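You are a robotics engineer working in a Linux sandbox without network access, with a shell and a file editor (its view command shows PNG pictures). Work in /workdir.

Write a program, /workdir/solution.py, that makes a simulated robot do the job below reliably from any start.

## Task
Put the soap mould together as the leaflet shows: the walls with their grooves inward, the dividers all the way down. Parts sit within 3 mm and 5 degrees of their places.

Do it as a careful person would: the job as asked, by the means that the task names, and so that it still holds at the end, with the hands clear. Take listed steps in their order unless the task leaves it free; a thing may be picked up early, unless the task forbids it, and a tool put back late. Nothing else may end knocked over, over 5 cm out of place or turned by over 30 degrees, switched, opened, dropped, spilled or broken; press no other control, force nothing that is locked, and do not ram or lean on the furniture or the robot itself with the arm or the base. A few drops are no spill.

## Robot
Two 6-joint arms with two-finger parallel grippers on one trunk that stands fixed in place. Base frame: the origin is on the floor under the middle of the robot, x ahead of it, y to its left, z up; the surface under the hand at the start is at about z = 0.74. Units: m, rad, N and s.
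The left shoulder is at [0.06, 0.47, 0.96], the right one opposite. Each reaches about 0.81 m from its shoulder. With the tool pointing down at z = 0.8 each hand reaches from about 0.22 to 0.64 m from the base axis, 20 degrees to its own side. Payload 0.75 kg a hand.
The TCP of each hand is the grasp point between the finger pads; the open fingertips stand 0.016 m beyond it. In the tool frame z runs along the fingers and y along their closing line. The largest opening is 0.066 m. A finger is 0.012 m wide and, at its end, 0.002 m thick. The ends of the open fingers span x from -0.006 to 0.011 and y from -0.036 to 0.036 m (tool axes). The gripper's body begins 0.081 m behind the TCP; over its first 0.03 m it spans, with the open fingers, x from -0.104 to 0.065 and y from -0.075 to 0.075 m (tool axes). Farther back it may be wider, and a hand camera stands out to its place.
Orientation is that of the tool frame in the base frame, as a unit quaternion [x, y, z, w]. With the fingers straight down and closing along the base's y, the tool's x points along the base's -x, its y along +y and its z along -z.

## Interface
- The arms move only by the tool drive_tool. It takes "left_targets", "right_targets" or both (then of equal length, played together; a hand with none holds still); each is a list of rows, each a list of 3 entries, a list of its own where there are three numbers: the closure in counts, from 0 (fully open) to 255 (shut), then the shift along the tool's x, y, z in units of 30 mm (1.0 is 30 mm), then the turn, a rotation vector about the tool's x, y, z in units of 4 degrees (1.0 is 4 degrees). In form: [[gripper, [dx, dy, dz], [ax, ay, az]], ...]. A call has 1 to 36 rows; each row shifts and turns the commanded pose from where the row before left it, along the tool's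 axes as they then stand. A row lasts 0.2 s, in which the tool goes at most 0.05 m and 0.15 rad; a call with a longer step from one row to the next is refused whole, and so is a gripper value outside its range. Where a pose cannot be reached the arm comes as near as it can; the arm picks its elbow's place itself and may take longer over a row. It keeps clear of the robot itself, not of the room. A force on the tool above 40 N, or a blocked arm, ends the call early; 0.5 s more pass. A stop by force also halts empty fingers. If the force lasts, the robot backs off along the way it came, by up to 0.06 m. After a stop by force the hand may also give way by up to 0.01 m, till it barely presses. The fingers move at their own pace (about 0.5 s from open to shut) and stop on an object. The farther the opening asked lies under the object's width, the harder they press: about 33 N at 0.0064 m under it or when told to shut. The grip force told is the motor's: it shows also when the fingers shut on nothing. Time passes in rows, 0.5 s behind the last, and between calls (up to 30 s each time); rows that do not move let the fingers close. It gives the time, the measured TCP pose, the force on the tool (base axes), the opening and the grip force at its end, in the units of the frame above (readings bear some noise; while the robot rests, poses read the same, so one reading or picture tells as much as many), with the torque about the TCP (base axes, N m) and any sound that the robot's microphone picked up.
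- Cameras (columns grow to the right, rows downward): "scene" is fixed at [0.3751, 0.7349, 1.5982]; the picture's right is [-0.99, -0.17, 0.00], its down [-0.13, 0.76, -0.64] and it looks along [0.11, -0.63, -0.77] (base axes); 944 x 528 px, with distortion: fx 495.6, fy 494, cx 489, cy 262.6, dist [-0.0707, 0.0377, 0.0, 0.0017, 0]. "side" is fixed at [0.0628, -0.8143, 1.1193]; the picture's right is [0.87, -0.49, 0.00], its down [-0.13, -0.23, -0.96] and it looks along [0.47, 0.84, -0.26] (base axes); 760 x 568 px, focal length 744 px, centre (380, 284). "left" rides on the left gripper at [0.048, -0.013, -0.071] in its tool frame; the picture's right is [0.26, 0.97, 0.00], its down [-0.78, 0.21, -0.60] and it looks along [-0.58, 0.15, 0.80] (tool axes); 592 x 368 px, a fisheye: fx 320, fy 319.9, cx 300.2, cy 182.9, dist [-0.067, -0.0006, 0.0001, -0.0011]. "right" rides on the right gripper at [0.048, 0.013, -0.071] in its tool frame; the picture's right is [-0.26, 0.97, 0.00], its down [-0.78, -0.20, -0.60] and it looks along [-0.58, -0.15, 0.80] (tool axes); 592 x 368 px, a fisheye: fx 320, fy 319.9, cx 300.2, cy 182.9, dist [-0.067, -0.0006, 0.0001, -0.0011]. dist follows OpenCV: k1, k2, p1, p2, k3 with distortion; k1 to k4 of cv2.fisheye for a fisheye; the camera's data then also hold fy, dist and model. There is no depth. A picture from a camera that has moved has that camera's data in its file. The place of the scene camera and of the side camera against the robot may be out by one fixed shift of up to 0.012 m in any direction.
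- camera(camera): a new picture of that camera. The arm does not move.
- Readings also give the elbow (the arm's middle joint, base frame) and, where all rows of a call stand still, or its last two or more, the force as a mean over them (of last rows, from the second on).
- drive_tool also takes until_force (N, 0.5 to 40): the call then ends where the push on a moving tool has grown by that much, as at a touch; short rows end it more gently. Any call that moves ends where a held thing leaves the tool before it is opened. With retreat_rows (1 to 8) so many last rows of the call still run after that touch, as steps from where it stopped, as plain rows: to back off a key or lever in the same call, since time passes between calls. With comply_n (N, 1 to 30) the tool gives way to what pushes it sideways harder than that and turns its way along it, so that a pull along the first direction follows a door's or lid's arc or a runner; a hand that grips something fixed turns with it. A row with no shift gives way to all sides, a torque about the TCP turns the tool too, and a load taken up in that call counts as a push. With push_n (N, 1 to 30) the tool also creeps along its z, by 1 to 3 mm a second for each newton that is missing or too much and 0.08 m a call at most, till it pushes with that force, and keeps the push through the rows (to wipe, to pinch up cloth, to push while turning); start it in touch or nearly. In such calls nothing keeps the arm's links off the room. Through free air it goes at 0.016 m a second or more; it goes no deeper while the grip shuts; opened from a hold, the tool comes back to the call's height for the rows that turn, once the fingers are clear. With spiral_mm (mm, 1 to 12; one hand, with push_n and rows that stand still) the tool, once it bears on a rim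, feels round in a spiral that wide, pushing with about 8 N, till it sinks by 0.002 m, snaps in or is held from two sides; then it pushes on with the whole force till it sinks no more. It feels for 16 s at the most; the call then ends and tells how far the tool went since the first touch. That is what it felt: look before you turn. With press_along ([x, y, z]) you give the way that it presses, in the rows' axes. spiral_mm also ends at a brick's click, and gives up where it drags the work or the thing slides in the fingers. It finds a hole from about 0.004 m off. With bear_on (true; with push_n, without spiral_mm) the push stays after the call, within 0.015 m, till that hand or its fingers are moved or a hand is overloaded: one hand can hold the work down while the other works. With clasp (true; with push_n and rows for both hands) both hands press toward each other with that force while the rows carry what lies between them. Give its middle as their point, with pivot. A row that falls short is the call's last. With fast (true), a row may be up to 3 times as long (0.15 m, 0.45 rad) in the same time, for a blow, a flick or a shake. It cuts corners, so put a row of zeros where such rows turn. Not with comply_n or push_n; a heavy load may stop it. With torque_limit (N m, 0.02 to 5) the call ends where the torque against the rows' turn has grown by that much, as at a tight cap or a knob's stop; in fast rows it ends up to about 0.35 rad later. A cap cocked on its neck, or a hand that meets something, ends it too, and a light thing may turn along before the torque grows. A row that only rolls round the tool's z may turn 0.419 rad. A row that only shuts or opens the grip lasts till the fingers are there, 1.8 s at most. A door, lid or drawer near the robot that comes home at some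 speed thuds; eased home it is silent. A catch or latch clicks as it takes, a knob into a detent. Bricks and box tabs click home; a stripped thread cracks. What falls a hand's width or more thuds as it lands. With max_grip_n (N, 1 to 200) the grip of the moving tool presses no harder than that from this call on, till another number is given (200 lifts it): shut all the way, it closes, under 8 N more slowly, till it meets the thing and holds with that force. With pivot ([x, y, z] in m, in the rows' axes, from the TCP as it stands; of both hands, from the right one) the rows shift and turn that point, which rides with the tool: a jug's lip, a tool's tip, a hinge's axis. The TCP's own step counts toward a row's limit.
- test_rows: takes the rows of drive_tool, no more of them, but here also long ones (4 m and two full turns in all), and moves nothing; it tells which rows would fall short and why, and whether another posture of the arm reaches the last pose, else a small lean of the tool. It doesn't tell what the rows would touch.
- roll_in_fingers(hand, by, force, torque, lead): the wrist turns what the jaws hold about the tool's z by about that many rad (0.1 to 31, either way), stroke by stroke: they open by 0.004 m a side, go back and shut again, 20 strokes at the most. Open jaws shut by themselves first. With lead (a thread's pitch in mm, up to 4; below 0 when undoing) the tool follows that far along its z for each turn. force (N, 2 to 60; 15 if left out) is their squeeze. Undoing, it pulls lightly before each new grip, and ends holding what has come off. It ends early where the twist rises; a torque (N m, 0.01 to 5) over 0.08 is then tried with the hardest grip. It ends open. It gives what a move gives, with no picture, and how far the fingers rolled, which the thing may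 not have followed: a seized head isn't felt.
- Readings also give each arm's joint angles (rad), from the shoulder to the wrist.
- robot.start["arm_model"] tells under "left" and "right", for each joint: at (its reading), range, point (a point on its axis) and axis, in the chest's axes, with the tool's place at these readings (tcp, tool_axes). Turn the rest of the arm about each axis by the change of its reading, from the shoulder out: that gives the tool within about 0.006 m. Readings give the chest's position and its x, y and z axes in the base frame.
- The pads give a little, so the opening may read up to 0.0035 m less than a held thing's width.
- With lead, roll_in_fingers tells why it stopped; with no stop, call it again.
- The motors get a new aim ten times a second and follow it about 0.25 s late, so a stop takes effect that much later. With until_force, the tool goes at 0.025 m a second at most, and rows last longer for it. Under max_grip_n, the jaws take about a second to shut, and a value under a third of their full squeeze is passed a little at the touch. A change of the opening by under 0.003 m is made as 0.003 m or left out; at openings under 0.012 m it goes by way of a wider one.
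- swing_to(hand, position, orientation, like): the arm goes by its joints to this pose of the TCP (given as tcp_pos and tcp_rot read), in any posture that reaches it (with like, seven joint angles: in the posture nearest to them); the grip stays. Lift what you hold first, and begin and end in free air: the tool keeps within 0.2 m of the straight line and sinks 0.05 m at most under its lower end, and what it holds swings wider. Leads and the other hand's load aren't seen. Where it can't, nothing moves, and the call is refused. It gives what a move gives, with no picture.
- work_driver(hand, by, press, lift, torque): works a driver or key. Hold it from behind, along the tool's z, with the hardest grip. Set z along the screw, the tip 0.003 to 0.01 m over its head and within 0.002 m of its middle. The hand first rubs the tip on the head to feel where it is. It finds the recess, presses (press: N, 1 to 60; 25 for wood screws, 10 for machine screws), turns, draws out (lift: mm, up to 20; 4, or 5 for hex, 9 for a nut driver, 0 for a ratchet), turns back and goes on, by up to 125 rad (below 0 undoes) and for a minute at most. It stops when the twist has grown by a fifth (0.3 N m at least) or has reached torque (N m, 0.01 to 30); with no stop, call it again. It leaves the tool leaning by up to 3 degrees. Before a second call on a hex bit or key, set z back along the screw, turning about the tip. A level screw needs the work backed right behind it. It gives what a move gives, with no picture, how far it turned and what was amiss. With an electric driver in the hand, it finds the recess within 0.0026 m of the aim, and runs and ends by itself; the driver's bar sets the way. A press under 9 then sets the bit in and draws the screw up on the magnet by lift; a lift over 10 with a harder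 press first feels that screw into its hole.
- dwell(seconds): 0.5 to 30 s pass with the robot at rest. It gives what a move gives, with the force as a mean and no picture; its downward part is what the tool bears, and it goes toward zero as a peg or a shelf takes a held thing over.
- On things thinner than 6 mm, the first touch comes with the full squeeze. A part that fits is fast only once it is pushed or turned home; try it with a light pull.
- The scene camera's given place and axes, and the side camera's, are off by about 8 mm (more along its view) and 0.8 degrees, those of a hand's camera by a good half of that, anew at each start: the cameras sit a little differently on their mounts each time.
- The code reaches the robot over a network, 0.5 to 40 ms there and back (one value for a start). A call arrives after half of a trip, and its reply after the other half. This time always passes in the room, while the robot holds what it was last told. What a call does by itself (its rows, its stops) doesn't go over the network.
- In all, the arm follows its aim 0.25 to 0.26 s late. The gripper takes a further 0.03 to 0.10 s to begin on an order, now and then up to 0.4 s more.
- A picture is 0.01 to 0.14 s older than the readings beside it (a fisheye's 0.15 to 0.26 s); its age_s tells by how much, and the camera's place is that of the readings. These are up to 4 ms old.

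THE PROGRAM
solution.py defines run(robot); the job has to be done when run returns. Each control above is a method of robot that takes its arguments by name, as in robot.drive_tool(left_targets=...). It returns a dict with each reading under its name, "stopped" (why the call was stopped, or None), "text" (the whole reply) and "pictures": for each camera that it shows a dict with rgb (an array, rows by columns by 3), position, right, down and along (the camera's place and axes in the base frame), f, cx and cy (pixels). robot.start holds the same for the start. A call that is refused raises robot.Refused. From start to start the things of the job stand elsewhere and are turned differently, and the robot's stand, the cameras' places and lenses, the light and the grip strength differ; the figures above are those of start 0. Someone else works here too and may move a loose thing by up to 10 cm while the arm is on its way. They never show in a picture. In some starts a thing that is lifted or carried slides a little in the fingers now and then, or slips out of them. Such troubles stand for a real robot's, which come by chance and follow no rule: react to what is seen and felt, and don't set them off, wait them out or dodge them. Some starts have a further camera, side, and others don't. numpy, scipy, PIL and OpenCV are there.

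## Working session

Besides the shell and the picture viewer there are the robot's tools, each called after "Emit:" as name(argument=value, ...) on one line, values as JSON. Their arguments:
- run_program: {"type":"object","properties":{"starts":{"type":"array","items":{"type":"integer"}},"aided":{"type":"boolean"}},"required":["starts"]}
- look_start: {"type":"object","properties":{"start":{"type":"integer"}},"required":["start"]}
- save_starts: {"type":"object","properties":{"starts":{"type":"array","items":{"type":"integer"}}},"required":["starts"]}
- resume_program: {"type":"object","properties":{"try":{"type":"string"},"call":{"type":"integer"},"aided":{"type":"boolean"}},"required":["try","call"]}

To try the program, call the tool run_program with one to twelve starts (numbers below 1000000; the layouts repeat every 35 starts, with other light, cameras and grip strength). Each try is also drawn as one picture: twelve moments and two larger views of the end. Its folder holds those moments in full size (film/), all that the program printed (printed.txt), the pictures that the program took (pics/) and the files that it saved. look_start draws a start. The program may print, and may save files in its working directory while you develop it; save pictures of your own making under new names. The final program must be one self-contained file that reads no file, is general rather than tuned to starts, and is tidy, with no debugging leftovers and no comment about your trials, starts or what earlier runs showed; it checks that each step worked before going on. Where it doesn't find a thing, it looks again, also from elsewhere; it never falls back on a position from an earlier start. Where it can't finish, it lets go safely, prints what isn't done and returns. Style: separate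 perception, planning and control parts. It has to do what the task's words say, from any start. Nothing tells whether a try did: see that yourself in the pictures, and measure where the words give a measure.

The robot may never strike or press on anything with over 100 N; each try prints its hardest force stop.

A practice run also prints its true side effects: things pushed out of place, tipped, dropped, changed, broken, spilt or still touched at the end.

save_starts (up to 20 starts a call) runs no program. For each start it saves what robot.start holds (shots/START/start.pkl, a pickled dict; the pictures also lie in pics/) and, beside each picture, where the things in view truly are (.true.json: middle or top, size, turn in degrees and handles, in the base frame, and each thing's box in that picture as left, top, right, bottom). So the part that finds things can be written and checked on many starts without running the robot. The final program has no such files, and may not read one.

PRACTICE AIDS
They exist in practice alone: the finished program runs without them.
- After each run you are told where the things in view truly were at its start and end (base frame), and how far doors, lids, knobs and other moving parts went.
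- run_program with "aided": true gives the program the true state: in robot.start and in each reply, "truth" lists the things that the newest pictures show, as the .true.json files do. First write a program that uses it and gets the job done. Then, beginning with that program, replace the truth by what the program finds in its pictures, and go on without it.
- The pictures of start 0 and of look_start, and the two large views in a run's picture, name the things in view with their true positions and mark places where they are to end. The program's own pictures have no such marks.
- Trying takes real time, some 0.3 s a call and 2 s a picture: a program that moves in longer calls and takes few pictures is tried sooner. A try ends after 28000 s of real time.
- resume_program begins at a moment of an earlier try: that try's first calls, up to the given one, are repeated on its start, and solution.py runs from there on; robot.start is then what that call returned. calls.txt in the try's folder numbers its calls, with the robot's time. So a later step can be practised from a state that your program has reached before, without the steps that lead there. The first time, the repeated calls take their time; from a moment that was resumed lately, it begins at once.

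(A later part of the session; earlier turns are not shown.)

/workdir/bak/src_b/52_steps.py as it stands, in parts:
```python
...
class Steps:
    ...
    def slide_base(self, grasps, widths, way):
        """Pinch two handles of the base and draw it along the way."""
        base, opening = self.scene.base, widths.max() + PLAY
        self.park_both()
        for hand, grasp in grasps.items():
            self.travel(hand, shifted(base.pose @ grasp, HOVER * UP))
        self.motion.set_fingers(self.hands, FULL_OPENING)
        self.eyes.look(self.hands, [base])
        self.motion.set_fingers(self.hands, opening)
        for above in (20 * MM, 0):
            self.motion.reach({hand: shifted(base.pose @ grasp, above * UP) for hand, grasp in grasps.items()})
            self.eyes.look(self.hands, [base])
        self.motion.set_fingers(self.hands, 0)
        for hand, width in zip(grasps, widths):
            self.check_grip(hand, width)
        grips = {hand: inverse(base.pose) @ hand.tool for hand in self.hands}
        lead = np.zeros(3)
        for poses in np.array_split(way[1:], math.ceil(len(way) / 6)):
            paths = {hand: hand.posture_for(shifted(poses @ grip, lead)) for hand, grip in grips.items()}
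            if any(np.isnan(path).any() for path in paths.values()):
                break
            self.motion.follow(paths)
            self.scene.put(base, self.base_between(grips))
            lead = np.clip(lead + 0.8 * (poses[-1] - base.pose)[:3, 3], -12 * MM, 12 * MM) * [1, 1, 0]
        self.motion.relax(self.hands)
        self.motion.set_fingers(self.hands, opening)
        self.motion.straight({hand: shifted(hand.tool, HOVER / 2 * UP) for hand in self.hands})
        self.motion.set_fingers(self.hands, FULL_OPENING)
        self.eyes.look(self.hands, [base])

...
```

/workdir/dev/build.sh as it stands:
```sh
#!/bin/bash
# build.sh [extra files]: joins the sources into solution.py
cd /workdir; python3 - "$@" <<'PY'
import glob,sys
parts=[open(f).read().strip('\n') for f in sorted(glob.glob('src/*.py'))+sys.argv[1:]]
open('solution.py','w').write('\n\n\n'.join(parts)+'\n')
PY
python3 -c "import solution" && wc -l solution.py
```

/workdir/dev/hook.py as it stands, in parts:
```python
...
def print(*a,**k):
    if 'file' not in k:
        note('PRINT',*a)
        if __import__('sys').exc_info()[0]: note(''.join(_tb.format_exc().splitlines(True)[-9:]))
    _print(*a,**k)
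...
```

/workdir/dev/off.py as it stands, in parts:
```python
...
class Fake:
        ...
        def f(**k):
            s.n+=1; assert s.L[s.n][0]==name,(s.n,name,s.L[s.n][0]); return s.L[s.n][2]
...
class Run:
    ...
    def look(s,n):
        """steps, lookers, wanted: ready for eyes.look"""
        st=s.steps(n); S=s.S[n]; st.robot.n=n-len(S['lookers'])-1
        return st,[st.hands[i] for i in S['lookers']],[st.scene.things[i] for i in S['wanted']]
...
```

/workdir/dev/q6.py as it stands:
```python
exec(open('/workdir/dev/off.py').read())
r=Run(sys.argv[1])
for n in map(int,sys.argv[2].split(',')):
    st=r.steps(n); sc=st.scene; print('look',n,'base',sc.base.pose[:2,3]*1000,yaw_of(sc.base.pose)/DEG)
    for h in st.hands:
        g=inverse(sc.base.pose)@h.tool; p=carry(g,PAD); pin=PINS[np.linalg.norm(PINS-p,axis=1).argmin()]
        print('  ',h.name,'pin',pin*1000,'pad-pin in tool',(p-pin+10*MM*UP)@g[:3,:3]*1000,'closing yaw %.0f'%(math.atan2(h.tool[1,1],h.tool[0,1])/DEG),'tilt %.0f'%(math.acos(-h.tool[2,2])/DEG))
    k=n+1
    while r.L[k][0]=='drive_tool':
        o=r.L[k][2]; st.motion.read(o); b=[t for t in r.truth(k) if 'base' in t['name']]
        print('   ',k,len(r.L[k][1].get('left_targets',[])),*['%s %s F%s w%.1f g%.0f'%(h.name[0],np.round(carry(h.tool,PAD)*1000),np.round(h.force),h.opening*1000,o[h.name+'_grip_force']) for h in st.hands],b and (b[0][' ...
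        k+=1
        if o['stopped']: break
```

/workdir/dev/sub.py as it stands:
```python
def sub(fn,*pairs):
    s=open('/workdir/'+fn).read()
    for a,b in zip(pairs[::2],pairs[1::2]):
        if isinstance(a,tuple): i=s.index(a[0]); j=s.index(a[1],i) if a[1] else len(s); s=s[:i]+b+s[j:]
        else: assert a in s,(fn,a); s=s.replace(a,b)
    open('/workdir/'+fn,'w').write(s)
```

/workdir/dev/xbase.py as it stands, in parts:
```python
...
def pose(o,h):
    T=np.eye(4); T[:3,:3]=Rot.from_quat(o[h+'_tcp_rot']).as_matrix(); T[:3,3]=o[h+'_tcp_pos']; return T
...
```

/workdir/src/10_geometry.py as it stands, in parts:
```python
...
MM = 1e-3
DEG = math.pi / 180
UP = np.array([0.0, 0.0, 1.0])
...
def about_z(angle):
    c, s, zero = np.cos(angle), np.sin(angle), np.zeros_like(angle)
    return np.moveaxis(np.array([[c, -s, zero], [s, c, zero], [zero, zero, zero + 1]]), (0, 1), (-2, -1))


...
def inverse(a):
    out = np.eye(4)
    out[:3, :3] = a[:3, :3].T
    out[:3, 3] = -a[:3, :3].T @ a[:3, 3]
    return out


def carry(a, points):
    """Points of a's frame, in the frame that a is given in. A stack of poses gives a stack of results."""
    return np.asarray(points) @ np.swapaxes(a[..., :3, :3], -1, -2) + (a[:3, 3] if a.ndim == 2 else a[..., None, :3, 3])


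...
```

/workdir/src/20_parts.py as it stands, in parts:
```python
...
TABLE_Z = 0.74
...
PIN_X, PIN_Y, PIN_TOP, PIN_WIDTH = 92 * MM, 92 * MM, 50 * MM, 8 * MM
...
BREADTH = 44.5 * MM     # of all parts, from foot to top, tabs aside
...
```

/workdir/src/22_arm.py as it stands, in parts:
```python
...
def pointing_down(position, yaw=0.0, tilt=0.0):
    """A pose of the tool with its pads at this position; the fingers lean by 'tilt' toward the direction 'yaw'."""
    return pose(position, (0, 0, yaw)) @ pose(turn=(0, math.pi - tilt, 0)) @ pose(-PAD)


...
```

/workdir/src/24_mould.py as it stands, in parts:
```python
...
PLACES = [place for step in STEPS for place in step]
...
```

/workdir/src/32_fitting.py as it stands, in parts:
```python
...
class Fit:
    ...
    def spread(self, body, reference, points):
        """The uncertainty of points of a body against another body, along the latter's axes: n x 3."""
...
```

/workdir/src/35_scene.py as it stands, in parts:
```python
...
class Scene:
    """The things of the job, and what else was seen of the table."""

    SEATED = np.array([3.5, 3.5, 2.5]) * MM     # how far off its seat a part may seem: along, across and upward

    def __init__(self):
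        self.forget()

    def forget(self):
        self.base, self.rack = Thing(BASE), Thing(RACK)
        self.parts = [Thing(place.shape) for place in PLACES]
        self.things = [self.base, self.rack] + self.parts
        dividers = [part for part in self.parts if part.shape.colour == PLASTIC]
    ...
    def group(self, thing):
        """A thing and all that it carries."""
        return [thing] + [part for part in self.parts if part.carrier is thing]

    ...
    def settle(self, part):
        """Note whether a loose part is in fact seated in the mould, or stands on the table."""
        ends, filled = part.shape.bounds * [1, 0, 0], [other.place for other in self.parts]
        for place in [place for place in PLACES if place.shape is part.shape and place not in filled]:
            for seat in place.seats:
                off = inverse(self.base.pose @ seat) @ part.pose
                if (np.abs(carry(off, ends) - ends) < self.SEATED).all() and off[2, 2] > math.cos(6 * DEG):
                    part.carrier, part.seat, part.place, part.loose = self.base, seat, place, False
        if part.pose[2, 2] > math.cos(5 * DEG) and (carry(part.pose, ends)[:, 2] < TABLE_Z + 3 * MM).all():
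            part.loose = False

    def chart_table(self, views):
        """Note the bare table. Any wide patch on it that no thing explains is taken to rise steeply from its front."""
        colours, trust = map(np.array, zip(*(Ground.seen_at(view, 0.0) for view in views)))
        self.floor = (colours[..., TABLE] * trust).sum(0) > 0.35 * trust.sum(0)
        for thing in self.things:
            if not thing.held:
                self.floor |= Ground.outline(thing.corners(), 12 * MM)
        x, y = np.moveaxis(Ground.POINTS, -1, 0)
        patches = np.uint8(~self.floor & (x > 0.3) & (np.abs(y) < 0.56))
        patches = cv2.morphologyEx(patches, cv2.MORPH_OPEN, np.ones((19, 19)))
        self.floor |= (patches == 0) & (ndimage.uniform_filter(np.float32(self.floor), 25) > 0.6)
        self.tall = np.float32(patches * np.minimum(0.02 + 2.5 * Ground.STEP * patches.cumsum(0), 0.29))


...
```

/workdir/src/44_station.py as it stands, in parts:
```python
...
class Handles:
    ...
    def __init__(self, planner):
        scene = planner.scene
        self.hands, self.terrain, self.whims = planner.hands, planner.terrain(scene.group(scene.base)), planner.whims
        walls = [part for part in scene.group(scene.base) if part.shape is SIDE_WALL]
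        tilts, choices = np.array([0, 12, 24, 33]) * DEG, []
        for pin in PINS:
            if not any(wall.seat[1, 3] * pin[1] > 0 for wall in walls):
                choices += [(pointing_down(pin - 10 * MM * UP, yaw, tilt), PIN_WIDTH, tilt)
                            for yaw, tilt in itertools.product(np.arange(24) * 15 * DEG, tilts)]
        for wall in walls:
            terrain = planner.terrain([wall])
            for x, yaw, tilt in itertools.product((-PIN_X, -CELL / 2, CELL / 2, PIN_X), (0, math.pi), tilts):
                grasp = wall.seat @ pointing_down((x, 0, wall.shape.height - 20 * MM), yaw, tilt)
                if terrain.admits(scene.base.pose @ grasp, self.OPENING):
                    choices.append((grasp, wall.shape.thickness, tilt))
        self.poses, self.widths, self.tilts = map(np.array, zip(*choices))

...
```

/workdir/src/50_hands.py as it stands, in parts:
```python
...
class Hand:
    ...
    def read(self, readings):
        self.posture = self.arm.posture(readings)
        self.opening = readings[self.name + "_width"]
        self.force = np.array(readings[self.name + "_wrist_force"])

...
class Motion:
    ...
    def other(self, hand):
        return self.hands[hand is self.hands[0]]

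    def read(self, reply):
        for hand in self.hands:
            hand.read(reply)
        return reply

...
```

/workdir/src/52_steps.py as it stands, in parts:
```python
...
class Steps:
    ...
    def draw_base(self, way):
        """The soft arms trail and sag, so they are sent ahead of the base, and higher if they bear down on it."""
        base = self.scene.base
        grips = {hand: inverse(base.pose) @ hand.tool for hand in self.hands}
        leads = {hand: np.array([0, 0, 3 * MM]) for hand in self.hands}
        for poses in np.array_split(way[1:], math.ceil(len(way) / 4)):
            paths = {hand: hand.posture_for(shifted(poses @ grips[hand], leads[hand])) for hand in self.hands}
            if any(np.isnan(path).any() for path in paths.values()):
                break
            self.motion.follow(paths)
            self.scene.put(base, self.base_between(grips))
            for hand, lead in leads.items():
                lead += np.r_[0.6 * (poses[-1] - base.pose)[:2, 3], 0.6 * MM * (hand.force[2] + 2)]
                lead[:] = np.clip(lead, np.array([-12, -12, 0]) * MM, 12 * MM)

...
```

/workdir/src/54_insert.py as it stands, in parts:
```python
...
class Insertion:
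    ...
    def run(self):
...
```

Emit:
run_program(starts=[5,34,6,7,8,9,10,11,12,13,14,15], aided=true)

```text
start 5: the program ran to its end; ended at 1176 s after 677 calls; force stops 0; side effects: none; picture: runs/023_start5/film.png
truly, at the start (base frame, m): soap mould base middle [0.579, -0.137, 0.765], turned 99.0 degrees; long side wall middle [0.554, 0.071, 0.762], turned 3.0 degrees; short end wall middle [0.501, 0.34, 0.762], turned -99.0 degrees; long side wall middle [0.541, 0.178, 0.762], turned -4.0 degrees; short end wall middle [0.576, 0.366, 0.762], turned -77.0 degrees; long divider middle [0.59, -0.399, 0.768], turned -15.0 degrees; short divider middle [0.578, -0.443, 0.777], turned -15.0 degrees; short divider middle [0.566, -0.488, 0.777], turned -15.0 degrees; short divider middle [0.554, -0.532, 0.777], turned -15.0 degrees
truly, at the end (base frame, m): soap mould base middle [0.35, 0.038, 0.765], turned 176.0 degrees; long side wall middle [0.343, -0.051, 0.79], turned 175.0 degrees; short end wall middle [0.225, 0.049, 0.79], turned 85.0 degrees; long side wall middle [0.357, 0.127, 0.79], turned -4.0 degrees; short end wall middle [0.475, 0.028, 0.79], turned -94.0 degrees; long divider middle [0.35, 0.038, 0.79], turned -5.0 degrees; short divider middle [0.41, 0.033, 0.799], turned 86.0 degrees; short divider middle [0.29, 0.044, 0.799], turned 85.0 degrees; short divider middle [0.35, 0.039, 0.799], turned 86.0 degrees; divider rack middle [0.571, -0.468, 0.754], turned -104.0 degrees
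Setback: a move was stopped: stopped in row 7 (left hand): the held thing left the tool; the commanded pose is now the measured one
Setback: a move was stopped: stopped in row 4 (left hand): the held thing left the tool; the commanded pose is now the measured one
Setback: a move was stopped: stopped in row 7 (right hand): the held thing left the tool; the commanded pose is now the measured one
The mould is complete.

start 34: the program ran to its end; ended at 788 s after 438 calls; force stops 0; side effects: none; picture: runs/023_start34/film.png
truly, at the start (base frame, m): soap mould base middle [0.43, -0.048, 0.765], turned -69.0 degrees; long side wall middle [0.57, 0.17, 0.762], turned 0.0 degrees; short end wall middle [0.458, 0.309, 0.762], turned 170.0 degrees; long side wall middle [0.54, 0.236, 0.762], turned 5.0 degrees; short end wall middle [0.506, 0.421, 0.762], turned 176.0 degrees; long divider middle [0.467, -0.305, 0.768], turned -6.0 degrees; short divider middle [0.463, -0.351, 0.777], turned -6.0 degrees; short divider middle [0.458, -0.397, 0.777], turned -6.0 degrees; short divider middle [0.454, -0.443, 0.777], turned -6.0 degrees; divider rack middle [0.461, -0.374, 0.754], turned -96.0 degrees
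truly, at the end (base frame, m): soap mould base middle [0.354, 0.024, 0.765], turned -2.0 degrees; long side wall middle [0.356, 0.114, 0.79], turned -1.0 degrees; short end wall middle [0.48, 0.02, 0.79], turned -92.0 degrees; long side wall middle [0.352, -0.065, 0.79], turned 178.0 degrees; short end wall middle [0.229, 0.027, 0.79], turned 88.0 degrees; long divider middle [0.354, 0.024, 0.79], turned -2.0 degrees; short divider middle [0.295, 0.025, 0.799], turned 88.0 degrees; short divider middle [0.354, 0.023, 0.799], turned -91.0 degrees; short divider middle [0.414, 0.022, 0.799], turned -91.0 degrees; divider rack middle [0.46, -0.374, 0.754], turned -95.0 degrees
The mould is complete.

start 6: the program ran to its end; ended at 782 s after 427 calls; force stops 0; side effects: none; picture: runs/023_start6/film.png
truly, at the start (base frame, m): soap mould base middle [0.477, -0.034, 0.765], turned 166.0 degrees; long side wall middle [0.503, 0.184, 0.762], turned -4.0 degrees; short end wall middle [0.627, 0.305, 0.762], turned 2.0 degrees; long side wall middle [0.616, 0.249, 0.762], turned -5.0 degrees; short end wall middle [0.425, 0.338, 0.762], turned -161.0 degrees; long divider middle [0.46, -0.221, 0.768], turned -7.0 degrees; short divider middle [0.454, -0.267, 0.777], turned -7.0 degrees; short divider middle [0.449, -0.313, 0.777], turned -7.0 degrees; short divider middle [0.443, -0.358, 0.777], turned -7.0 degrees; divider rack middle [0.452, -0.29, 0.754], turned -97.0 degrees
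truly, at the end (base frame, m): soap mould base middle [0.351, 0.029, 0.765], turned -180.0 degrees; long side wall middle [0.352, -0.061, 0.79], turned -180.0 degrees; short end wall middle [0.476, 0.031, 0.79], turned -89.0 degrees; long side wall middle [0.351, 0.118, 0.79], turned 0.0 degrees; short end wall middle [0.226, 0.029, 0.79], turned 91.0 degrees; long divider middle [0.351, 0.03, 0.79], turned 0.0 degrees; short divider middle [0.291, 0.03, 0.799], turned 91.0 degrees; short divider middle [0.352, 0.029, 0.799], turned -89.0 degrees; short divider middle [0.412, 0.031, 0.799], turned -90.0 degrees; divider rack middle [0.451, -0.29, 0.754], turned -96.0 degrees
The mould is complete.

start 7: the program ran to its end; ended at 986 s after 542 calls; force stops 0; side effects: none; picture: runs/023_start7/film.png
truly, at the start (base frame, m): soap mould base middle [0.578, -0.152, 0.765], turned -171.0 degrees; long side wall middle [0.521, 0.042, 0.762], turned -12.0 degrees; short end wall middle [0.6, 0.24, 0.762], turned 171.0 degrees; long side wall middle [0.632, 0.171, 0.762], turned 177.0 degrees; short end wall middle [0.606, 0.387, 0.762], turned -150.0 degrees; long divider middle [0.556, -0.386, 0.768], turned -33.0 degrees; short divider middle [0.532, -0.425, 0.777], turned -33.0 degrees; short divider middle [0.507, -0.464, 0.777], turned -33.0 degrees; short divider middle [0.482, -0.502, 0.777], turned -33.0 degrees; divider rack middle [0.519, -0.444, 0.754], turned -123.0 degrees
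truly, at the end (base frame, m): soap mould base middle [0.342, 0.032, 0.765], turned -179.0 degrees; long side wall middle [0.341, 0.12, 0.79], turned 1.0 degrees; short end wall middle [0.216, 0.03, 0.79], turned 91.0 degrees; long side wall middle [0.344, -0.058, 0.79], turned -179.0 degrees; short end wall middle [0.468, 0.034, 0.79], turned -89.0 degrees; long divider middle [0.343, 0.032, 0.79], turned 1.0 degrees; short divider middle [0.402, 0.033, 0.799], turned 91.0 degrees; short divider middle [0.283, 0.032, 0.799], turned 91.0 degrees; short divider middle [0.343, 0.032, 0.799], turned -89.0 degrees; divider rack middle [0.514, -0.448, 0.754], turned -122.0 degrees
Setback: a move was stopped: stopped in row 6 (left hand): the held thing left the tool; the commanded pose is now the measured one
Setback: a move was stopped: stopped in row 8 (left hand): the held thing left the tool; the commanded pose is now the measured one
The mould is complete.

start 8: the program ran to its end; ended at 792 s after 432 calls; force stops 0; side effects: none; picture: runs/023_start8/film.png
truly, at the start (base frame, m): soap mould base middle [0.53, 0.056, 0.765], turned 4.0 degrees; long side wall middle [0.665, 0.254, 0.762], turned 18.0 degrees; short end wall middle [0.542, 0.472, 0.762], turned -2.0 degrees; long side wall middle [0.547, 0.368, 0.762], turned -180.0 degrees; short end wall middle [0.631, 0.419, 0.762], turned -9.0 degrees; long divider middle [0.467, -0.171, 0.768], turned 1.0 degrees; short divider middle [0.468, -0.217, 0.777], turned 1.0 degrees; short divider middle [0.469, -0.263, 0.777], turned 1.0 degrees; short divider middle [0.47, -0.309, 0.777], turned 1.0 degrees; divider rack middle [0.469, -0.24, 0.754], turned -89.0 degrees
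truly, at the end (base frame, m): soap mould base middle [0.348, 0.044, 0.765], turned 0.0 degrees; long side wall middle [0.348, 0.134, 0.79], turned 0.0 degrees; short end wall middle [0.222, 0.045, 0.79], turned 90.0 degrees; long side wall middle [0.348, -0.045, 0.79], turned -180.0 degrees; short end wall middle [0.474, 0.046, 0.79], turned -90.0 degrees; long divider middle [0.348, 0.045, 0.79], turned 0.0 degrees; short divider middle [0.409, 0.046, 0.799], turned 90.0 degrees; short divider middle [0.288, 0.045, 0.799], turned 90.0 degrees; short divider middle [0.349, 0.045, 0.799], turned -90.0 degrees; divider rack middle [0.468, -0.237, 0.754], turned -89.0 degrees
The mould is complete.

start 9: the program ran to its end; ended at 775 s after 420 calls; force stops 0; side effects: none; picture: runs/023_start9/film.png
truly, at the start (base frame, m): soap mould base middle [0.486, -0.023, 0.765], turned -16.0 degrees; long side wall middle [0.55, 0.185, 0.762], turned 0.0 degrees; short end wall middle [0.477, 0.295, 0.762], turned -9.0 degrees; long side wall middle [0.57, 0.239, 0.762], turned -3.0 degrees; short end wall middle [0.45, 0.416, 0.762], turned -35.0 degrees; long divider middle [0.433, -0.331, 0.768], turned 34.0 degrees; short divider middle [0.458, -0.369, 0.777], turned 34.0 degrees; short divider middle [0.484, -0.407, 0.777], turned 34.0 degrees; short divider middle [0.509, -0.446, 0.777], turned 34.0 degrees; divider rack middle [0.471, -0.388, 0.754], turned -56.0 degrees
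truly, at the end (base frame, m): soap mould base middle [0.353, 0.045, 0.765], turned -1.0 degrees; long side wall middle [0.355, 0.135, 0.79], turned -1.0 degrees; short end wall middle [0.479, 0.044, 0.79], turned -91.0 degrees; long side wall middle [0.352, -0.043, 0.79], turned 179.0 degrees; short end wall middle [0.228, 0.048, 0.79], turned 89.0 degrees; long divider middle [0.353, 0.046, 0.79], turned 179.0 degrees; short divider middle [0.354, 0.047, 0.799], turned -91.0 degrees; short divider middle [0.293, 0.048, 0.799], turned 89.0 degrees; short divider middle [0.413, 0.046, 0.799], turned 89.0 degrees; divider rack middle [0.471, -0.388, 0.754], turned -57.0 degrees
The mould is complete.

start 10: the program ran to its end; ended at 780 s after 441 calls; force stops 0; side effects: none; picture: runs/023_start10/film.png
truly, at the start (base frame, m): soap mould base middle [0.481, -0.05, 0.765], turned -143.0 degrees; long side wall middle [0.557, 0.166, 0.762], turned 2.0 degrees; short end wall middle [0.711, 0.314, 0.762], turned -141.0 degrees; long side wall middle [0.438, 0.269, 0.762], turned -171.0 degrees; short end wall middle [0.492, 0.455, 0.762], turned 136.0 degrees; long divider middle [0.473, -0.319, 0.768], turned 26.0 degrees; short divider middle [0.493, -0.361, 0.777], turned 26.0 degrees; short divider middle [0.513, -0.402, 0.777], turned 26.0 degrees; short divider middle [0.533, -0.444, 0.777], turned 26.0 degrees; divider rack middle [0.503, -0.382, 0.754], turned -64.0 degrees
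truly, at the end (base frame, m): soap mould base middle [0.356, 0.017, 0.765], turned -177.0 degrees; long side wall middle [0.351, 0.106, 0.79], turned 3.0 degrees; short end wall middle [0.23, 0.012, 0.79], turned 93.0 degrees; long side wall middle [0.359, -0.072, 0.79], turned -177.0 degrees; short end wall middle [0.48, 0.024, 0.79], turned -87.0 degrees; long divider middle [0.355, 0.018, 0.79], turned -177.0 degrees; short divider middle [0.296, 0.015, 0.799], turned 93.0 degrees; short divider middle [0.356, 0.017, 0.799], turned 93.0 degrees; short divider middle [0.415, 0.021, 0.799], turned 93.0 degrees; divider rack middle [0.5, -0.378, 0.754], turned -65.0 degrees
Setback: the end wall is not all the way down
The mould is complete.

start 11: the program ran to its end; ended at 852 s after 489 calls; force stops 0; side effects: none; picture: runs/023_start11/film.png
truly, at the start (base frame, m): soap mould base middle [0.49, -0.053, 0.765], turned -33.0 degrees; long side wall middle [0.558, 0.156, 0.762], turned 1.0 degrees; short end wall middle [0.669, 0.306, 0.762], turned 149.0 degrees; long side wall middle [0.57, 0.203, 0.762], turned 2.0 degrees; short end wall middle [0.46, 0.46, 0.762], turned -135.0 degrees; long divider middle [0.491, -0.299, 0.768], turned 5.0 degrees; short divider middle [0.495, -0.345, 0.777], turned 5.0 degrees; short divider middle [0.499, -0.39, 0.777], turned 5.0 degrees; short divider middle [0.502, -0.436, 0.777], turned 5.0 degrees; divider rack middle [0.497, -0.367, 0.754], turned -85.0 degrees
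truly, at the end (base frame, m): soap mould base middle [0.351, 0.054, 0.765], turned -1.0 degrees; long side wall middle [0.349, -0.036, 0.79], turned 179.0 degrees; short end wall middle [0.225, 0.057, 0.79], turned 89.0 degrees; long side wall middle [0.353, 0.143, 0.79], turned -1.0 degrees; short end wall middle [0.477, 0.051, 0.79], turned -91.0 degrees; long divider middle [0.351, 0.054, 0.79], turned -1.0 degrees; short divider middle [0.351, 0.054, 0.799], turned -91.0 degrees; short divider middle [0.292, 0.056, 0.799], turned 89.0 degrees; short divider middle [0.411, 0.053, 0.799], turned -91.0 degrees; divider rack middle [0.496, -0.364, 0.754], turned -85.0 degrees
The mould is complete.

start 12: the program ran to its end; ended at 903 s after 491 calls; force stops 0; side effects: none; picture: runs/023_start12/film.png
truly, at the start (base frame, m): soap mould base middle [0.479, -0.172, 0.765], turned 178.0 degrees; long side wall middle [0.439, 0.077, 0.762], turned 143.0 degrees; short end wall middle [0.513, 0.25, 0.762], turned 0.0 degrees; long side wall middle [0.602, 0.212, 0.762], turned -180.0 degrees; short end wall middle [0.521, 0.366, 0.762], turned 50.0 degrees; long divider middle [0.478, -0.351, 0.768], turned -13.0 degrees; short divider middle [0.468, -0.396, 0.777], turned -13.0 degrees; short divider middle [0.458, -0.44, 0.777], turned -13.0 degrees; short divider middle [0.448, -0.485, 0.777], turned -13.0 degrees; divider rack middle [0.463, -0.418, 0.754], turned -103.0 degrees
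truly, at the end (base frame, m): soap mould base middle [0.361, 0.028, 0.765], turned -179.0 degrees; long side wall middle [0.362, -0.061, 0.79], turned -180.0 degrees; short end wall middle [0.487, 0.03, 0.79], turned -90.0 degrees; long side wall middle [0.36, 0.117, 0.79], turned 1.0 degrees; short end wall middle [0.236, 0.027, 0.79], turned 91.0 degrees; long divider middle [0.361, 0.029, 0.79], turned -179.0 degrees; short divider middle [0.362, 0.03, 0.799], turned -89.0 degrees; short divider middle [0.422, 0.03, 0.799], turned -89.0 degrees; short divider middle [0.302, 0.029, 0.799], turned 91.0 degrees; divider rack middle [0.463, -0.415, 0.754], turned -103.0 degrees
The mould is complete.

start 13: the program ran to its end; ended at 825 s after 436 calls; force stops 0; side effects: none; picture: runs/023_start13/film.png
truly, at the start (base frame, m): soap mould base middle [0.528, 0.011, 0.765], turned -39.0 degrees; long side wall middle [0.61, 0.235, 0.762], turned -2.0 degrees; short end wall middle [0.546, 0.352, 0.762], turned 12.0 degrees; long side wall middle [0.495, 0.282, 0.762], turned 2.0 degrees; short end wall middle [0.716, 0.449, 0.762], turned -114.0 degrees; long divider middle [0.624, -0.283, 0.768], turned -23.0 degrees; short divider middle [0.606, -0.325, 0.777], turned -23.0 degrees; short divider middle [0.588, -0.368, 0.777], turned -23.0 degrees; short divider middle [0.57, -0.41, 0.777], turned -23.0 degrees
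truly, at the end (base frame, m): soap mould base middle [0.354, 0.041, 0.765], turned -1.0 degrees; long side wall middle [0.356, 0.13, 0.79], turned -1.0 degrees; short end wall middle [0.48, 0.039, 0.79], turned -91.0 degrees; long side wall middle [0.353, -0.048, 0.79], turned 179.0 degrees; short end wall middle [0.229, 0.042, 0.79], turned 89.0 degrees; long divider middle [0.354, 0.041, 0.79], turned -1.0 degrees; short divider middle [0.414, 0.04, 0.799], turned 89.0 degrees; short divider middle [0.355, 0.041, 0.799], turned 89.0 degrees; short divider middle [0.295, 0.042, 0.799], turned 89.0 degrees; divider rack middle [0.594, -0.351, 0.754], turned -112.0 degrees
The mould is complete.

start 14: the program ran to its end; ended at 791 s after 462 calls; force stops 0; side effects: none; picture: runs/023_start14/film.png
truly, at the start (base frame, m): soap mould base middle [0.449, 0.002, 0.765], turned 15.0 degrees; long side wall middle [0.635, 0.215, 0.762], turned -3.0 degrees; short end wall middle [0.42, 0.364, 0.762], turned -4.0 degrees; long side wall middle [0.597, 0.281, 0.762], turned -1.0 degrees; short end wall middle [0.615, 0.412, 0.762], turned 7.0 degrees; long divider middle [0.531, -0.274, 0.768], turned 15.0 degrees; short divider middle [0.542, -0.318, 0.777], turned 15.0 degrees; short divider middle [0.554, -0.363, 0.777], turned 15.0 degrees; short divider middle [0.566, -0.407, 0.777], turned 15.0 degrees
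truly, at the end (base frame, m): soap mould base middle [0.352, 0.051, 0.765], turned 3.0 degrees; long side wall middle [0.348, 0.14, 0.79], turned 3.0 degrees; short end wall middle [0.226, 0.046, 0.79], turned 93.0 degrees; long side wall middle [0.356, -0.039, 0.79], turned -177.0 degrees; short end wall middle [0.478, 0.058, 0.79], turned -87.0 degrees; long divider middle [0.352, 0.052, 0.79], turned 3.0 degrees; short divider middle [0.292, 0.048, 0.799], turned 93.0 degrees; short divider middle [0.352, 0.053, 0.799], turned 93.0 degrees; short divider middle [0.413, 0.055, 0.799], turned 93.0 degrees; divider rack middle [0.546, -0.335, 0.754], turned -76.0 degrees
The mould is complete.

start 15: the program ran to its end; ended at 791 s after 445 calls; force stops 0; side effects: none; picture: runs/023_start15/film.png
truly, at the start (base frame, m): soap mould base middle [0.53, 0.018, 0.765], turned 174.0 degrees; long side wall middle [0.523, 0.232, 0.762], turned 179.0 degrees; short end wall middle [0.627, 0.383, 0.762], turned 1.0 degrees; long side wall middle [0.494, 0.3, 0.762], turned 3.0 degrees; short end wall middle [0.556, 0.499, 0.762], turned -80.0 degrees; long divider middle [0.528, -0.236, 0.768], turned -26.0 degrees; short divider middle [0.507, -0.277, 0.777], turned -26.0 degrees; short divider middle [0.487, -0.319, 0.777], turned -26.0 degrees; short divider middle [0.466, -0.36, 0.777], turned -26.0 degrees; divider rack middle [0.497, -0.298, 0.754], turned -116.0 degrees
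truly, at the end (base frame, m): soap mould base middle [0.348, 0.029, 0.765], turned 179.0 degrees; long side wall middle [0.348, -0.06, 0.79], turned 179.0 degrees; short end wall middle [0.474, 0.028, 0.79], turned -90.0 degrees; long side wall middle [0.349, 0.118, 0.79], turned 0.0 degrees; short end wall middle [0.222, 0.03, 0.79], turned 89.0 degrees; long divider middle [0.349, 0.029, 0.79], turned 0.0 degrees; short divider middle [0.409, 0.03, 0.799], turned 89.0 degrees; short divider middle [0.288, 0.029, 0.799], turned 90.0 degrees; short divider middle [0.349, 0.029, 0.799], turned 90.0 degrees; divider rack middle [0.497, -0.298, 0.754], turned -116.0 degrees
Setback: the long divider is not all the way down
The mould is complete.
```

```bash
cd /workdir; cp -r src bak/src_d; python3 dev/chk.py 023 2>&1 | cut -c1-150 | head -14; for s in 10 15; do grep -B9 -A4 "not all the way" runs/023_start$s/notes.txt | grep -vE "^ |File" | cut -c1-165 | head -12; done; grep -hE "SLIDE|slid|STOPPED" runs/023_start5/notes.txt runs/023_start7/notes.txt | cut -c1-100
```

```text
023_start5 8 worst 2.3 mm 1 deg
023_start6 8 worst 2.2 mm 1 deg
023_start7 8 worst 1.4 mm 0 deg
023_start8 8 worst 2.2 mm 0 deg
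023_start9 8 worst 2.2 mm 0 deg
023_start10 8 worst 1.8 mm 0 deg
023_start11 8 worst 1.4 mm 0 deg
023_start12 8 worst 2.3 mm 1 deg
023_start13 8 worst 1.4 mm 0 deg
023_start14 8 worst 2.0 mm 0 deg
023_start15 8 worst 2.3 mm 1 deg
023_start34 8 worst 1.6 mm 1 deg
[196]     miss x4.8 y3.5,3.5 z19.4,22.8 roll-0.5 grip [ 2.4 -0.3 -4.2] [0.2 0.3 0.1] sd [0.35 0.32 0.55] F [-1.  2.  1.]
[198]       reach l [[-0.4,-0.7,4.0],[0.2,-0.4,0.2]]
[201]   look end w 235/244 base 596/634 corr r[-0.3  0.9  0.1] l[ 0.3 -0.9 -1. ]
[201]     miss x0.0 y-0.7,0.5 z5.2,5.9 roll0.2 grip [ 2.3 -0.3 -4. ] [0.3 0.3 0.2] sd [0.34 0.3  0.57] F [ 0. -2.  2.]
[205]   look end w 209/220 base 581/627 corr r[-0.3  0.8  0.1] l[ 0.3 -0.7 -1.6]
[205]     miss x0.4 y-0.1,0.3 z-8.5,-7.6 roll0.2 grip [ 2.4 -0.3 -4.1] [0.3 0.4 0.2] sd [0.34 0.35 0.66] F [ 1. -2.  2.]
[209]   look end w 137/144 base 591/631 corr r[-0.8  1.  -0.1] l[ 0.7 -0.9 -2.1]
[209]     miss x-1.9 y-0.7,-1.0 z-46.2,-44.8 roll-0.2 grip [ 2.5 -0.2 -4.4] [-0.1  1.7  0.5] sd [0.49 0.52 0.9 ] F [-0.  2. 13.]
[216]   look end w 288/294 base 751/816 corr r[-0.3  0.8 -0.2] l[ 0.1 -0.8 -2.4]
[216] PRINT Setback: the end wall is not all the way down
[216]     ~~~~~~~~~~~~~~^^^^^^^^^^^^^^^^^^^^^^^^^
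<run_path>.Trouble: the end wall is not all the way down
[234]     miss x-2.4 y-2.8,-4.5 z20.8,18.6 roll-1.3 grip [ 0.3  1.  -3. ] [ 0.1 -0.5  0. ] sd [0.22 0.55 0.31] F [-4. -6.  0.]
[235]       reach r [[-0.4,0.1,-1.2]]
[238]   look long  286/315 base 687/744 corr l[ 0.2 -0.4  0.2] r[-0.2  0.5 -0.3]
[238]     miss x-0.4 y0.1,0.9 z3.5,3.4 roll-0.4 grip [ 0.2  0.8 -3.5] [ 0.2 -0.6  0. ] sd [0.22 0.55 0.32] F [1. 3. 2.]
[242]   look long  260/307 base 654/780 corr l[ 0.3 -0.3  0.1] r[-0.2  0.4 -0.1]
[242]     miss x-0.8 y-0.1,0.6 z-7.8,-8.6 roll-0.2 grip [ 0.2  1.  -3.1] [ 0.1 -0.8  0.2] sd [0.22 0.55 0.35] F [1. 2. 3.]
[246]   look long  221/271 base 664/818 corr l[ 0.3 -0.7  0.4] r[-0.3  0.5 -0.8]
[246]     miss x1.8 y0.7,0.9 z-44.4,-44.1 roll-0.7 grip [ 0.1  0.8 -3.9] [ 0.7 -1.3  0.2] sd [0.24 0.67 0.49] F [ 3.  5. 11.]
[253]   look long  364/472 base 932/1106 corr l[ 0.2  0.1 -0.4] r[ 0.1  0.6 -0.3]
[253] PRINT Setback: the long divider is not all the way down
[253]     ~~~~~~~~~~~~~~^^^^^^^^^^^^^^^^^^^^^^^^^
<run_path>.Trouble: the long divider is not all the way down
[56] SLIDE [0.01 0.01] [ 0.58 -0.13] 99 -> [ 0.44 -0.02] 149
[76] STOPPED stopped in row 7 (left hand): the held thing left the tool; the commanded pose is now t
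[119] SLIDE [0.01 0.01] [ 0.55 -0.11] 106 -> [0.35 0.05] 180
[139] STOPPED stopped in row 4 (left hand): the held thing left the tool; the commanded pose is now 
[182] SLIDE [0.01 0.01] [ 0.53 -0.09] 108 -> [0.35 0.04] 180
[198] STOPPED stopped in row 7 (right hand): the held thing left the tool; the commanded pose is now
[241] SLIDE [0.01 0.01] [ 0.46 -0.05] 126 -> [0.35 0.04] 180
[271]   slid, off by [-0.82 -1.75] -2.8
[55] SLIDE [0.01 0.01] [ 0.58 -0.16] 9 -> [ 0.51 -0.09] 6
[77] STOPPED stopped in row 6 (left hand): the held thing left the tool; the commanded pose is now t
[120] SLIDE [0.01 0.01] [ 0.52 -0.1 ] 2 -> [0.35 0.03] 0
[145]   slid, off by [-3.08 -1.86] 0.8
[237] STOPPED stopped in row 8 (left hand): the held thing left the tool; the commanded pose is now 
```

```bash
cd /workdir; cat > /tmp/q.py <<'EOF'
exec(open('/workdir/dev/off.py').read())
for name,n in (('023_start10',216),('023_start15',253)):
    r=Run(name); st,hands,wanted=r.look(n); f=st.eyes.look(hands,wanted); p=wanted[0]
    for pl in PLACES:
        for seat in pl.seats:
            off=inverse(st.scene.base.pose@seat)@p.pose; ends=p.shape.bounds*[1,0,0]; m=carry(off,ends)-ends
            if pl.shape is p.shape and np.abs(m).max()<0.02: print(name,m.ravel()*1000,math.acos(off[2,2])/DEG,f.spread(p,st.scene.base,ends).max(0)*1000)
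EOF
python3 /tmp/q.py; for s in 5 7; do python3 - <<EOF
import re,subprocess
L=open('/workdir/runs/023_start$s/notes.txt').read().split('\n'); ns=[]
for i,l in enumerate(L):
    if 'STOPPED' in l:
        j=max(k for k in range(i) if 'look' in L[k])
        if 'look base' in L[j]: ns.append(re.match(r'\[(\d+)',L[j]).group(1))
print(subprocess.run(['python3','dev/q6.py','023_start$s',','.join(ns)],capture_output=True,text=True).stdout[:3300])
EOF
done
```

```text
023_start10 [-1.37 -0.84 -2.59 -1.4  -1.04  0.28] 1.0985463059134963 [0.29 0.39 0.77]
023_start15 [ 1.47 -4.35  0.08  1.47 -3.89  0.66] 4.948847138752731 [0.19 0.3  0.3 ]
look 72 base [ 579.69 -132.02] 99.44669801782884
   left pin [92. 92. 50.] pad-pin in tool [-13.13  -0.71 -20.66] closing yaw 9 tilt 33
   right pin [-92.  92.  50.] pad-pin in tool [  0.71  -0.64 -25.46] closing yaw 69 tilt 0
    73 7 l [475. -56. 782.] F[ 2. -3.  3.] w38.1 g0 r [ 505. -236.  780.] F[2. 1. 2.] w38.1 g0 ([0.579, -0.137], 99.0) 
    74 4 l [474. -55. 780.] F[-0.  0.  5.] w7.7 g30 r [ 505. -237.  779.] F[ 2. -0.  7.] w7.7 g29 ([0.58, -0.137], 99.0) 
    75 7 l [448. -46. 780.] F[ 16. -11.  -7.] w7.7 g30 r [ 493. -229.  779.] F[ 4.  3. -6.] w7.7 g29 ([0.561, -0.124], 103.0) 
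    76 7 l [402. -50. 780.] F[-1.  2. -0.] w0.0 g23 r [ 489. -223.  779.] F[2. 2. 4.] w7.7 g29 ([0.549, -0.114], 106.0) STOP
look 135 base [ 549.41 -109.63] 106.40504470923321
   left pin [92. 92. 50.] pad-pin in tool [-11.67   0.26 -24.96] closing yaw -14 tilt 24
   right pin [-92.  92.  50.] pad-pin in tool [ -0.05  -0.73 -25.24] closing yaw 47 tilt 0
    136 7 l [435. -46. 781.] F[-4.  4.  2.] w37.8 g0 r [ 488. -223.  780.] F[3. 1. 4.] w38.5 g0 ([0.549, -0.114], 106.0) 
    137 4 l [435. -46. 781.] F[ 2. -2.  4.] w7.7 g29 r [ 488. -223.  779.] F[ 1. -0.  6.] w7.7 g29 ([0.548, -0.115], 106.0) 
    138 7 l [420. -33. 779.] F[ 21. -13.  -4.] w7.7 g29 r [ 477. -213.  778.] F[-10.  -6.   8.] w7.7 g29 ([0.535, -0.103], 107.0) 
    139 7 l [369. -35. 772.] F[-4.  5. -0.] w0.0 g23 r [ 473. -208.  778.] F[1. 4. 1.] w7.7 g29 ([0.531, -0.099], 107.0) STOP
look 193 base [531.75 -93.81] 107.6723350176024
   left pin [92. 92. 50.] pad-pin in tool [ -9.78   0.02 -23.79] closing yaw -12 tilt 24
   right pin [-92.  92.  50.] pad-pin in tool [  0.65  -0.68 -24.15] closing yaw 47 tilt 0
    194 7 l [416. -32. 781.] F[ 3. -3.  2.] w37.4 g0 r [ 474. -211.  779.] F[2. 1. 2.] w38.1 g0 ([0.531, -0.099], 107.0) 
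    195 4 l [416. -32. 780.] F[ 1. -0.  6.] w7.7 g29 r [ 474. -211.  779.] F[4. 2. 7.] w7.7 g29 ([0.531, -0.099], 107.0) 
    196 7 l [401. -25. 780.] F[ 18. -12.  -5.] w7.7 g29 r [ 464. -204.  778.] F[-12.  -6.   4.] w7.7 g30 ([0.518, -0.09], 109.0) 
    197 7 l [371. -20. 778.] F[14. -4. -4.] w7.7 g29 r [ 456. -194.  778.] F[-11. -11.   4.] w7.7 g29 ([0.495, -0.074], 115.0) 
    198 7 l [326. -27. 776.] F[ 2. -4. -2.] w7.7 g29 r [ 448. -165.  782.] F[3. 2. 0.] w0.0 g23 ([0.457, -0.057], 126.0) STOP

look 72 base [ 585.05 -156.91] 8.656993311824445
   left pin [-92.  92.  50.] pad-pin in tool [-14.26  -0.39 -22.19] closing yaw 24 tilt 33
   right pin [-92. -92.  50.] pad-pin in tool [ -5.91  -0.4  -24.71] closing yaw 144 tilt 12
    73 7 l [479. -77. 775.] F[-10.  12.   2.] w38.1 g0 r [ 507. -261.  780.] F[2. 1. 3.] w38.1 g0 ([0.578, -0.152], -171.0) 
    74 4 l [479. -78. 775.] F[-13.  15.   6.] w7.8 g33 r [ 507. -262.  780.] F[-1. -2.  3.] w7.8 g33 ([0.578, -0.152], -171.0) 
    75 6 l [457. -52. 775.] F[ 14. -14.  -7.] w7.5 g32 r [ 476. -240.  779.] F[ 8.  5. -6.] w7.5 g33 ([0.552, -0.136], -174.0) 
    76 6 l [434. -26. 775.] F[ 13. -11.  -7.] w7.5 g33 r [ 449. -217.  778.] F[ 8.  3. -6.] w7.5 g33 ([0.528, -0.115], -176.0) 
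    77 6 l [403.  -6. 777.] F[ 0. -0. -0.] w0.0 g26 r [ 424. -195.  777.] F[-1. -1. -3.] w7.8 g33 ([0.506, -0.097], -178.0) STOP
```

```bash
cd /workdir; cat > /tmp/e7.py <<'EOF'
exec(open('/workdir/dev/sub.py').read())
sub('src/35_scene.py',
'''    SEATED = np.array([3.5, 3.5, 2.5]) * MM     # how far off its seat a part may seem: along, across and upward
''','''    SEATED = np.array([(-3.5, -3.5, -5), (3.5, 3.5, 2.5)]) * MM     # how far off a part may seem: along, across and up
''',
('        ends, filled = part.shape.bounds * [1, 0, 0], [other.place','    def chart_table'),
'''        ends, filled = part.shape.bounds * [1, 0, 0], [other.place for other in self.parts]
        middles = ends + BREADTH / 2 * UP
        for place in [place for place in PLACES if place.shape is part.shape and place not in filled]:
            for seat in place.seats:
                off = inverse(self.base.pose @ seat) @ part.pose
                misses = carry(off, middles) - middles
                if (np.clip(misses, *self.SEATED) == misses).all() and off[2, 2] > math.cos(6 * DEG):
                    part.carrier, part.seat, part.place, part.loose = self.base, seat, place, False
        if part.pose[2, 2] > math.cos(5 * DEG) and (carry(part.pose, ends)[:, 2] < TABLE_Z + 3 * MM).all():
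            part.loose = False

''')
sub('src/44_station.py',
'''                choices += [(pointing_down(pin - 10 * MM * UP, yaw, tilt), PIN_WIDTH, tilt)
                            for yaw, tilt in itertools.product(np.arange(24) * 15 * DEG, tilts)]
''','''                # Leaning fingers reach a little past the pin, which creeps toward their tips.
                choices += [(pointing_down(pin + about_z(yaw) @ [7 * MM * tilt, 0, -10 * MM], yaw, tilt), PIN_WIDTH, tilt)
                            for yaw, tilt in itertools.product(np.arange(24) * 15 * DEG, tilts)]
''')
sub('src/52_steps.py','math.ceil(len(way) / 4)','math.ceil(len(way) / 6)')
sub('src/44_station.py',
'''                choices += [(pointing_down(pin + about_z(yaw) @ [7 * MM * tilt, 0, -10 * MM], yaw, tilt), PIN_WIDTH, tilt)
                            for yaw, tilt in itertools.product(np.arange(24) * 15 * DEG, tilts)]
''','''                for yaw, tilt in itertools.product(np.arange(24) * 15 * DEG, tilts):
                    pads = pin + about_z(yaw) @ [7 * MM * tilt, 0, -10 * MM]
                    choices.append((pointing_down(pads, yaw, tilt), PIN_WIDTH, tilt))
''')
EOF
python3 /tmp/e7.py; python3 - <<'EOF'
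exec(open('/workdir/dev/off.py').read())
print(pointing_down((0,0,0),0,0.5)[:3,2])
EOF
awk 'length>120{print FILENAME":"FNR}' src/*.py; dev/build.sh dev/hook.py
```

```text
[ 0.48  0.   -0.88]
2956 solution.py
```

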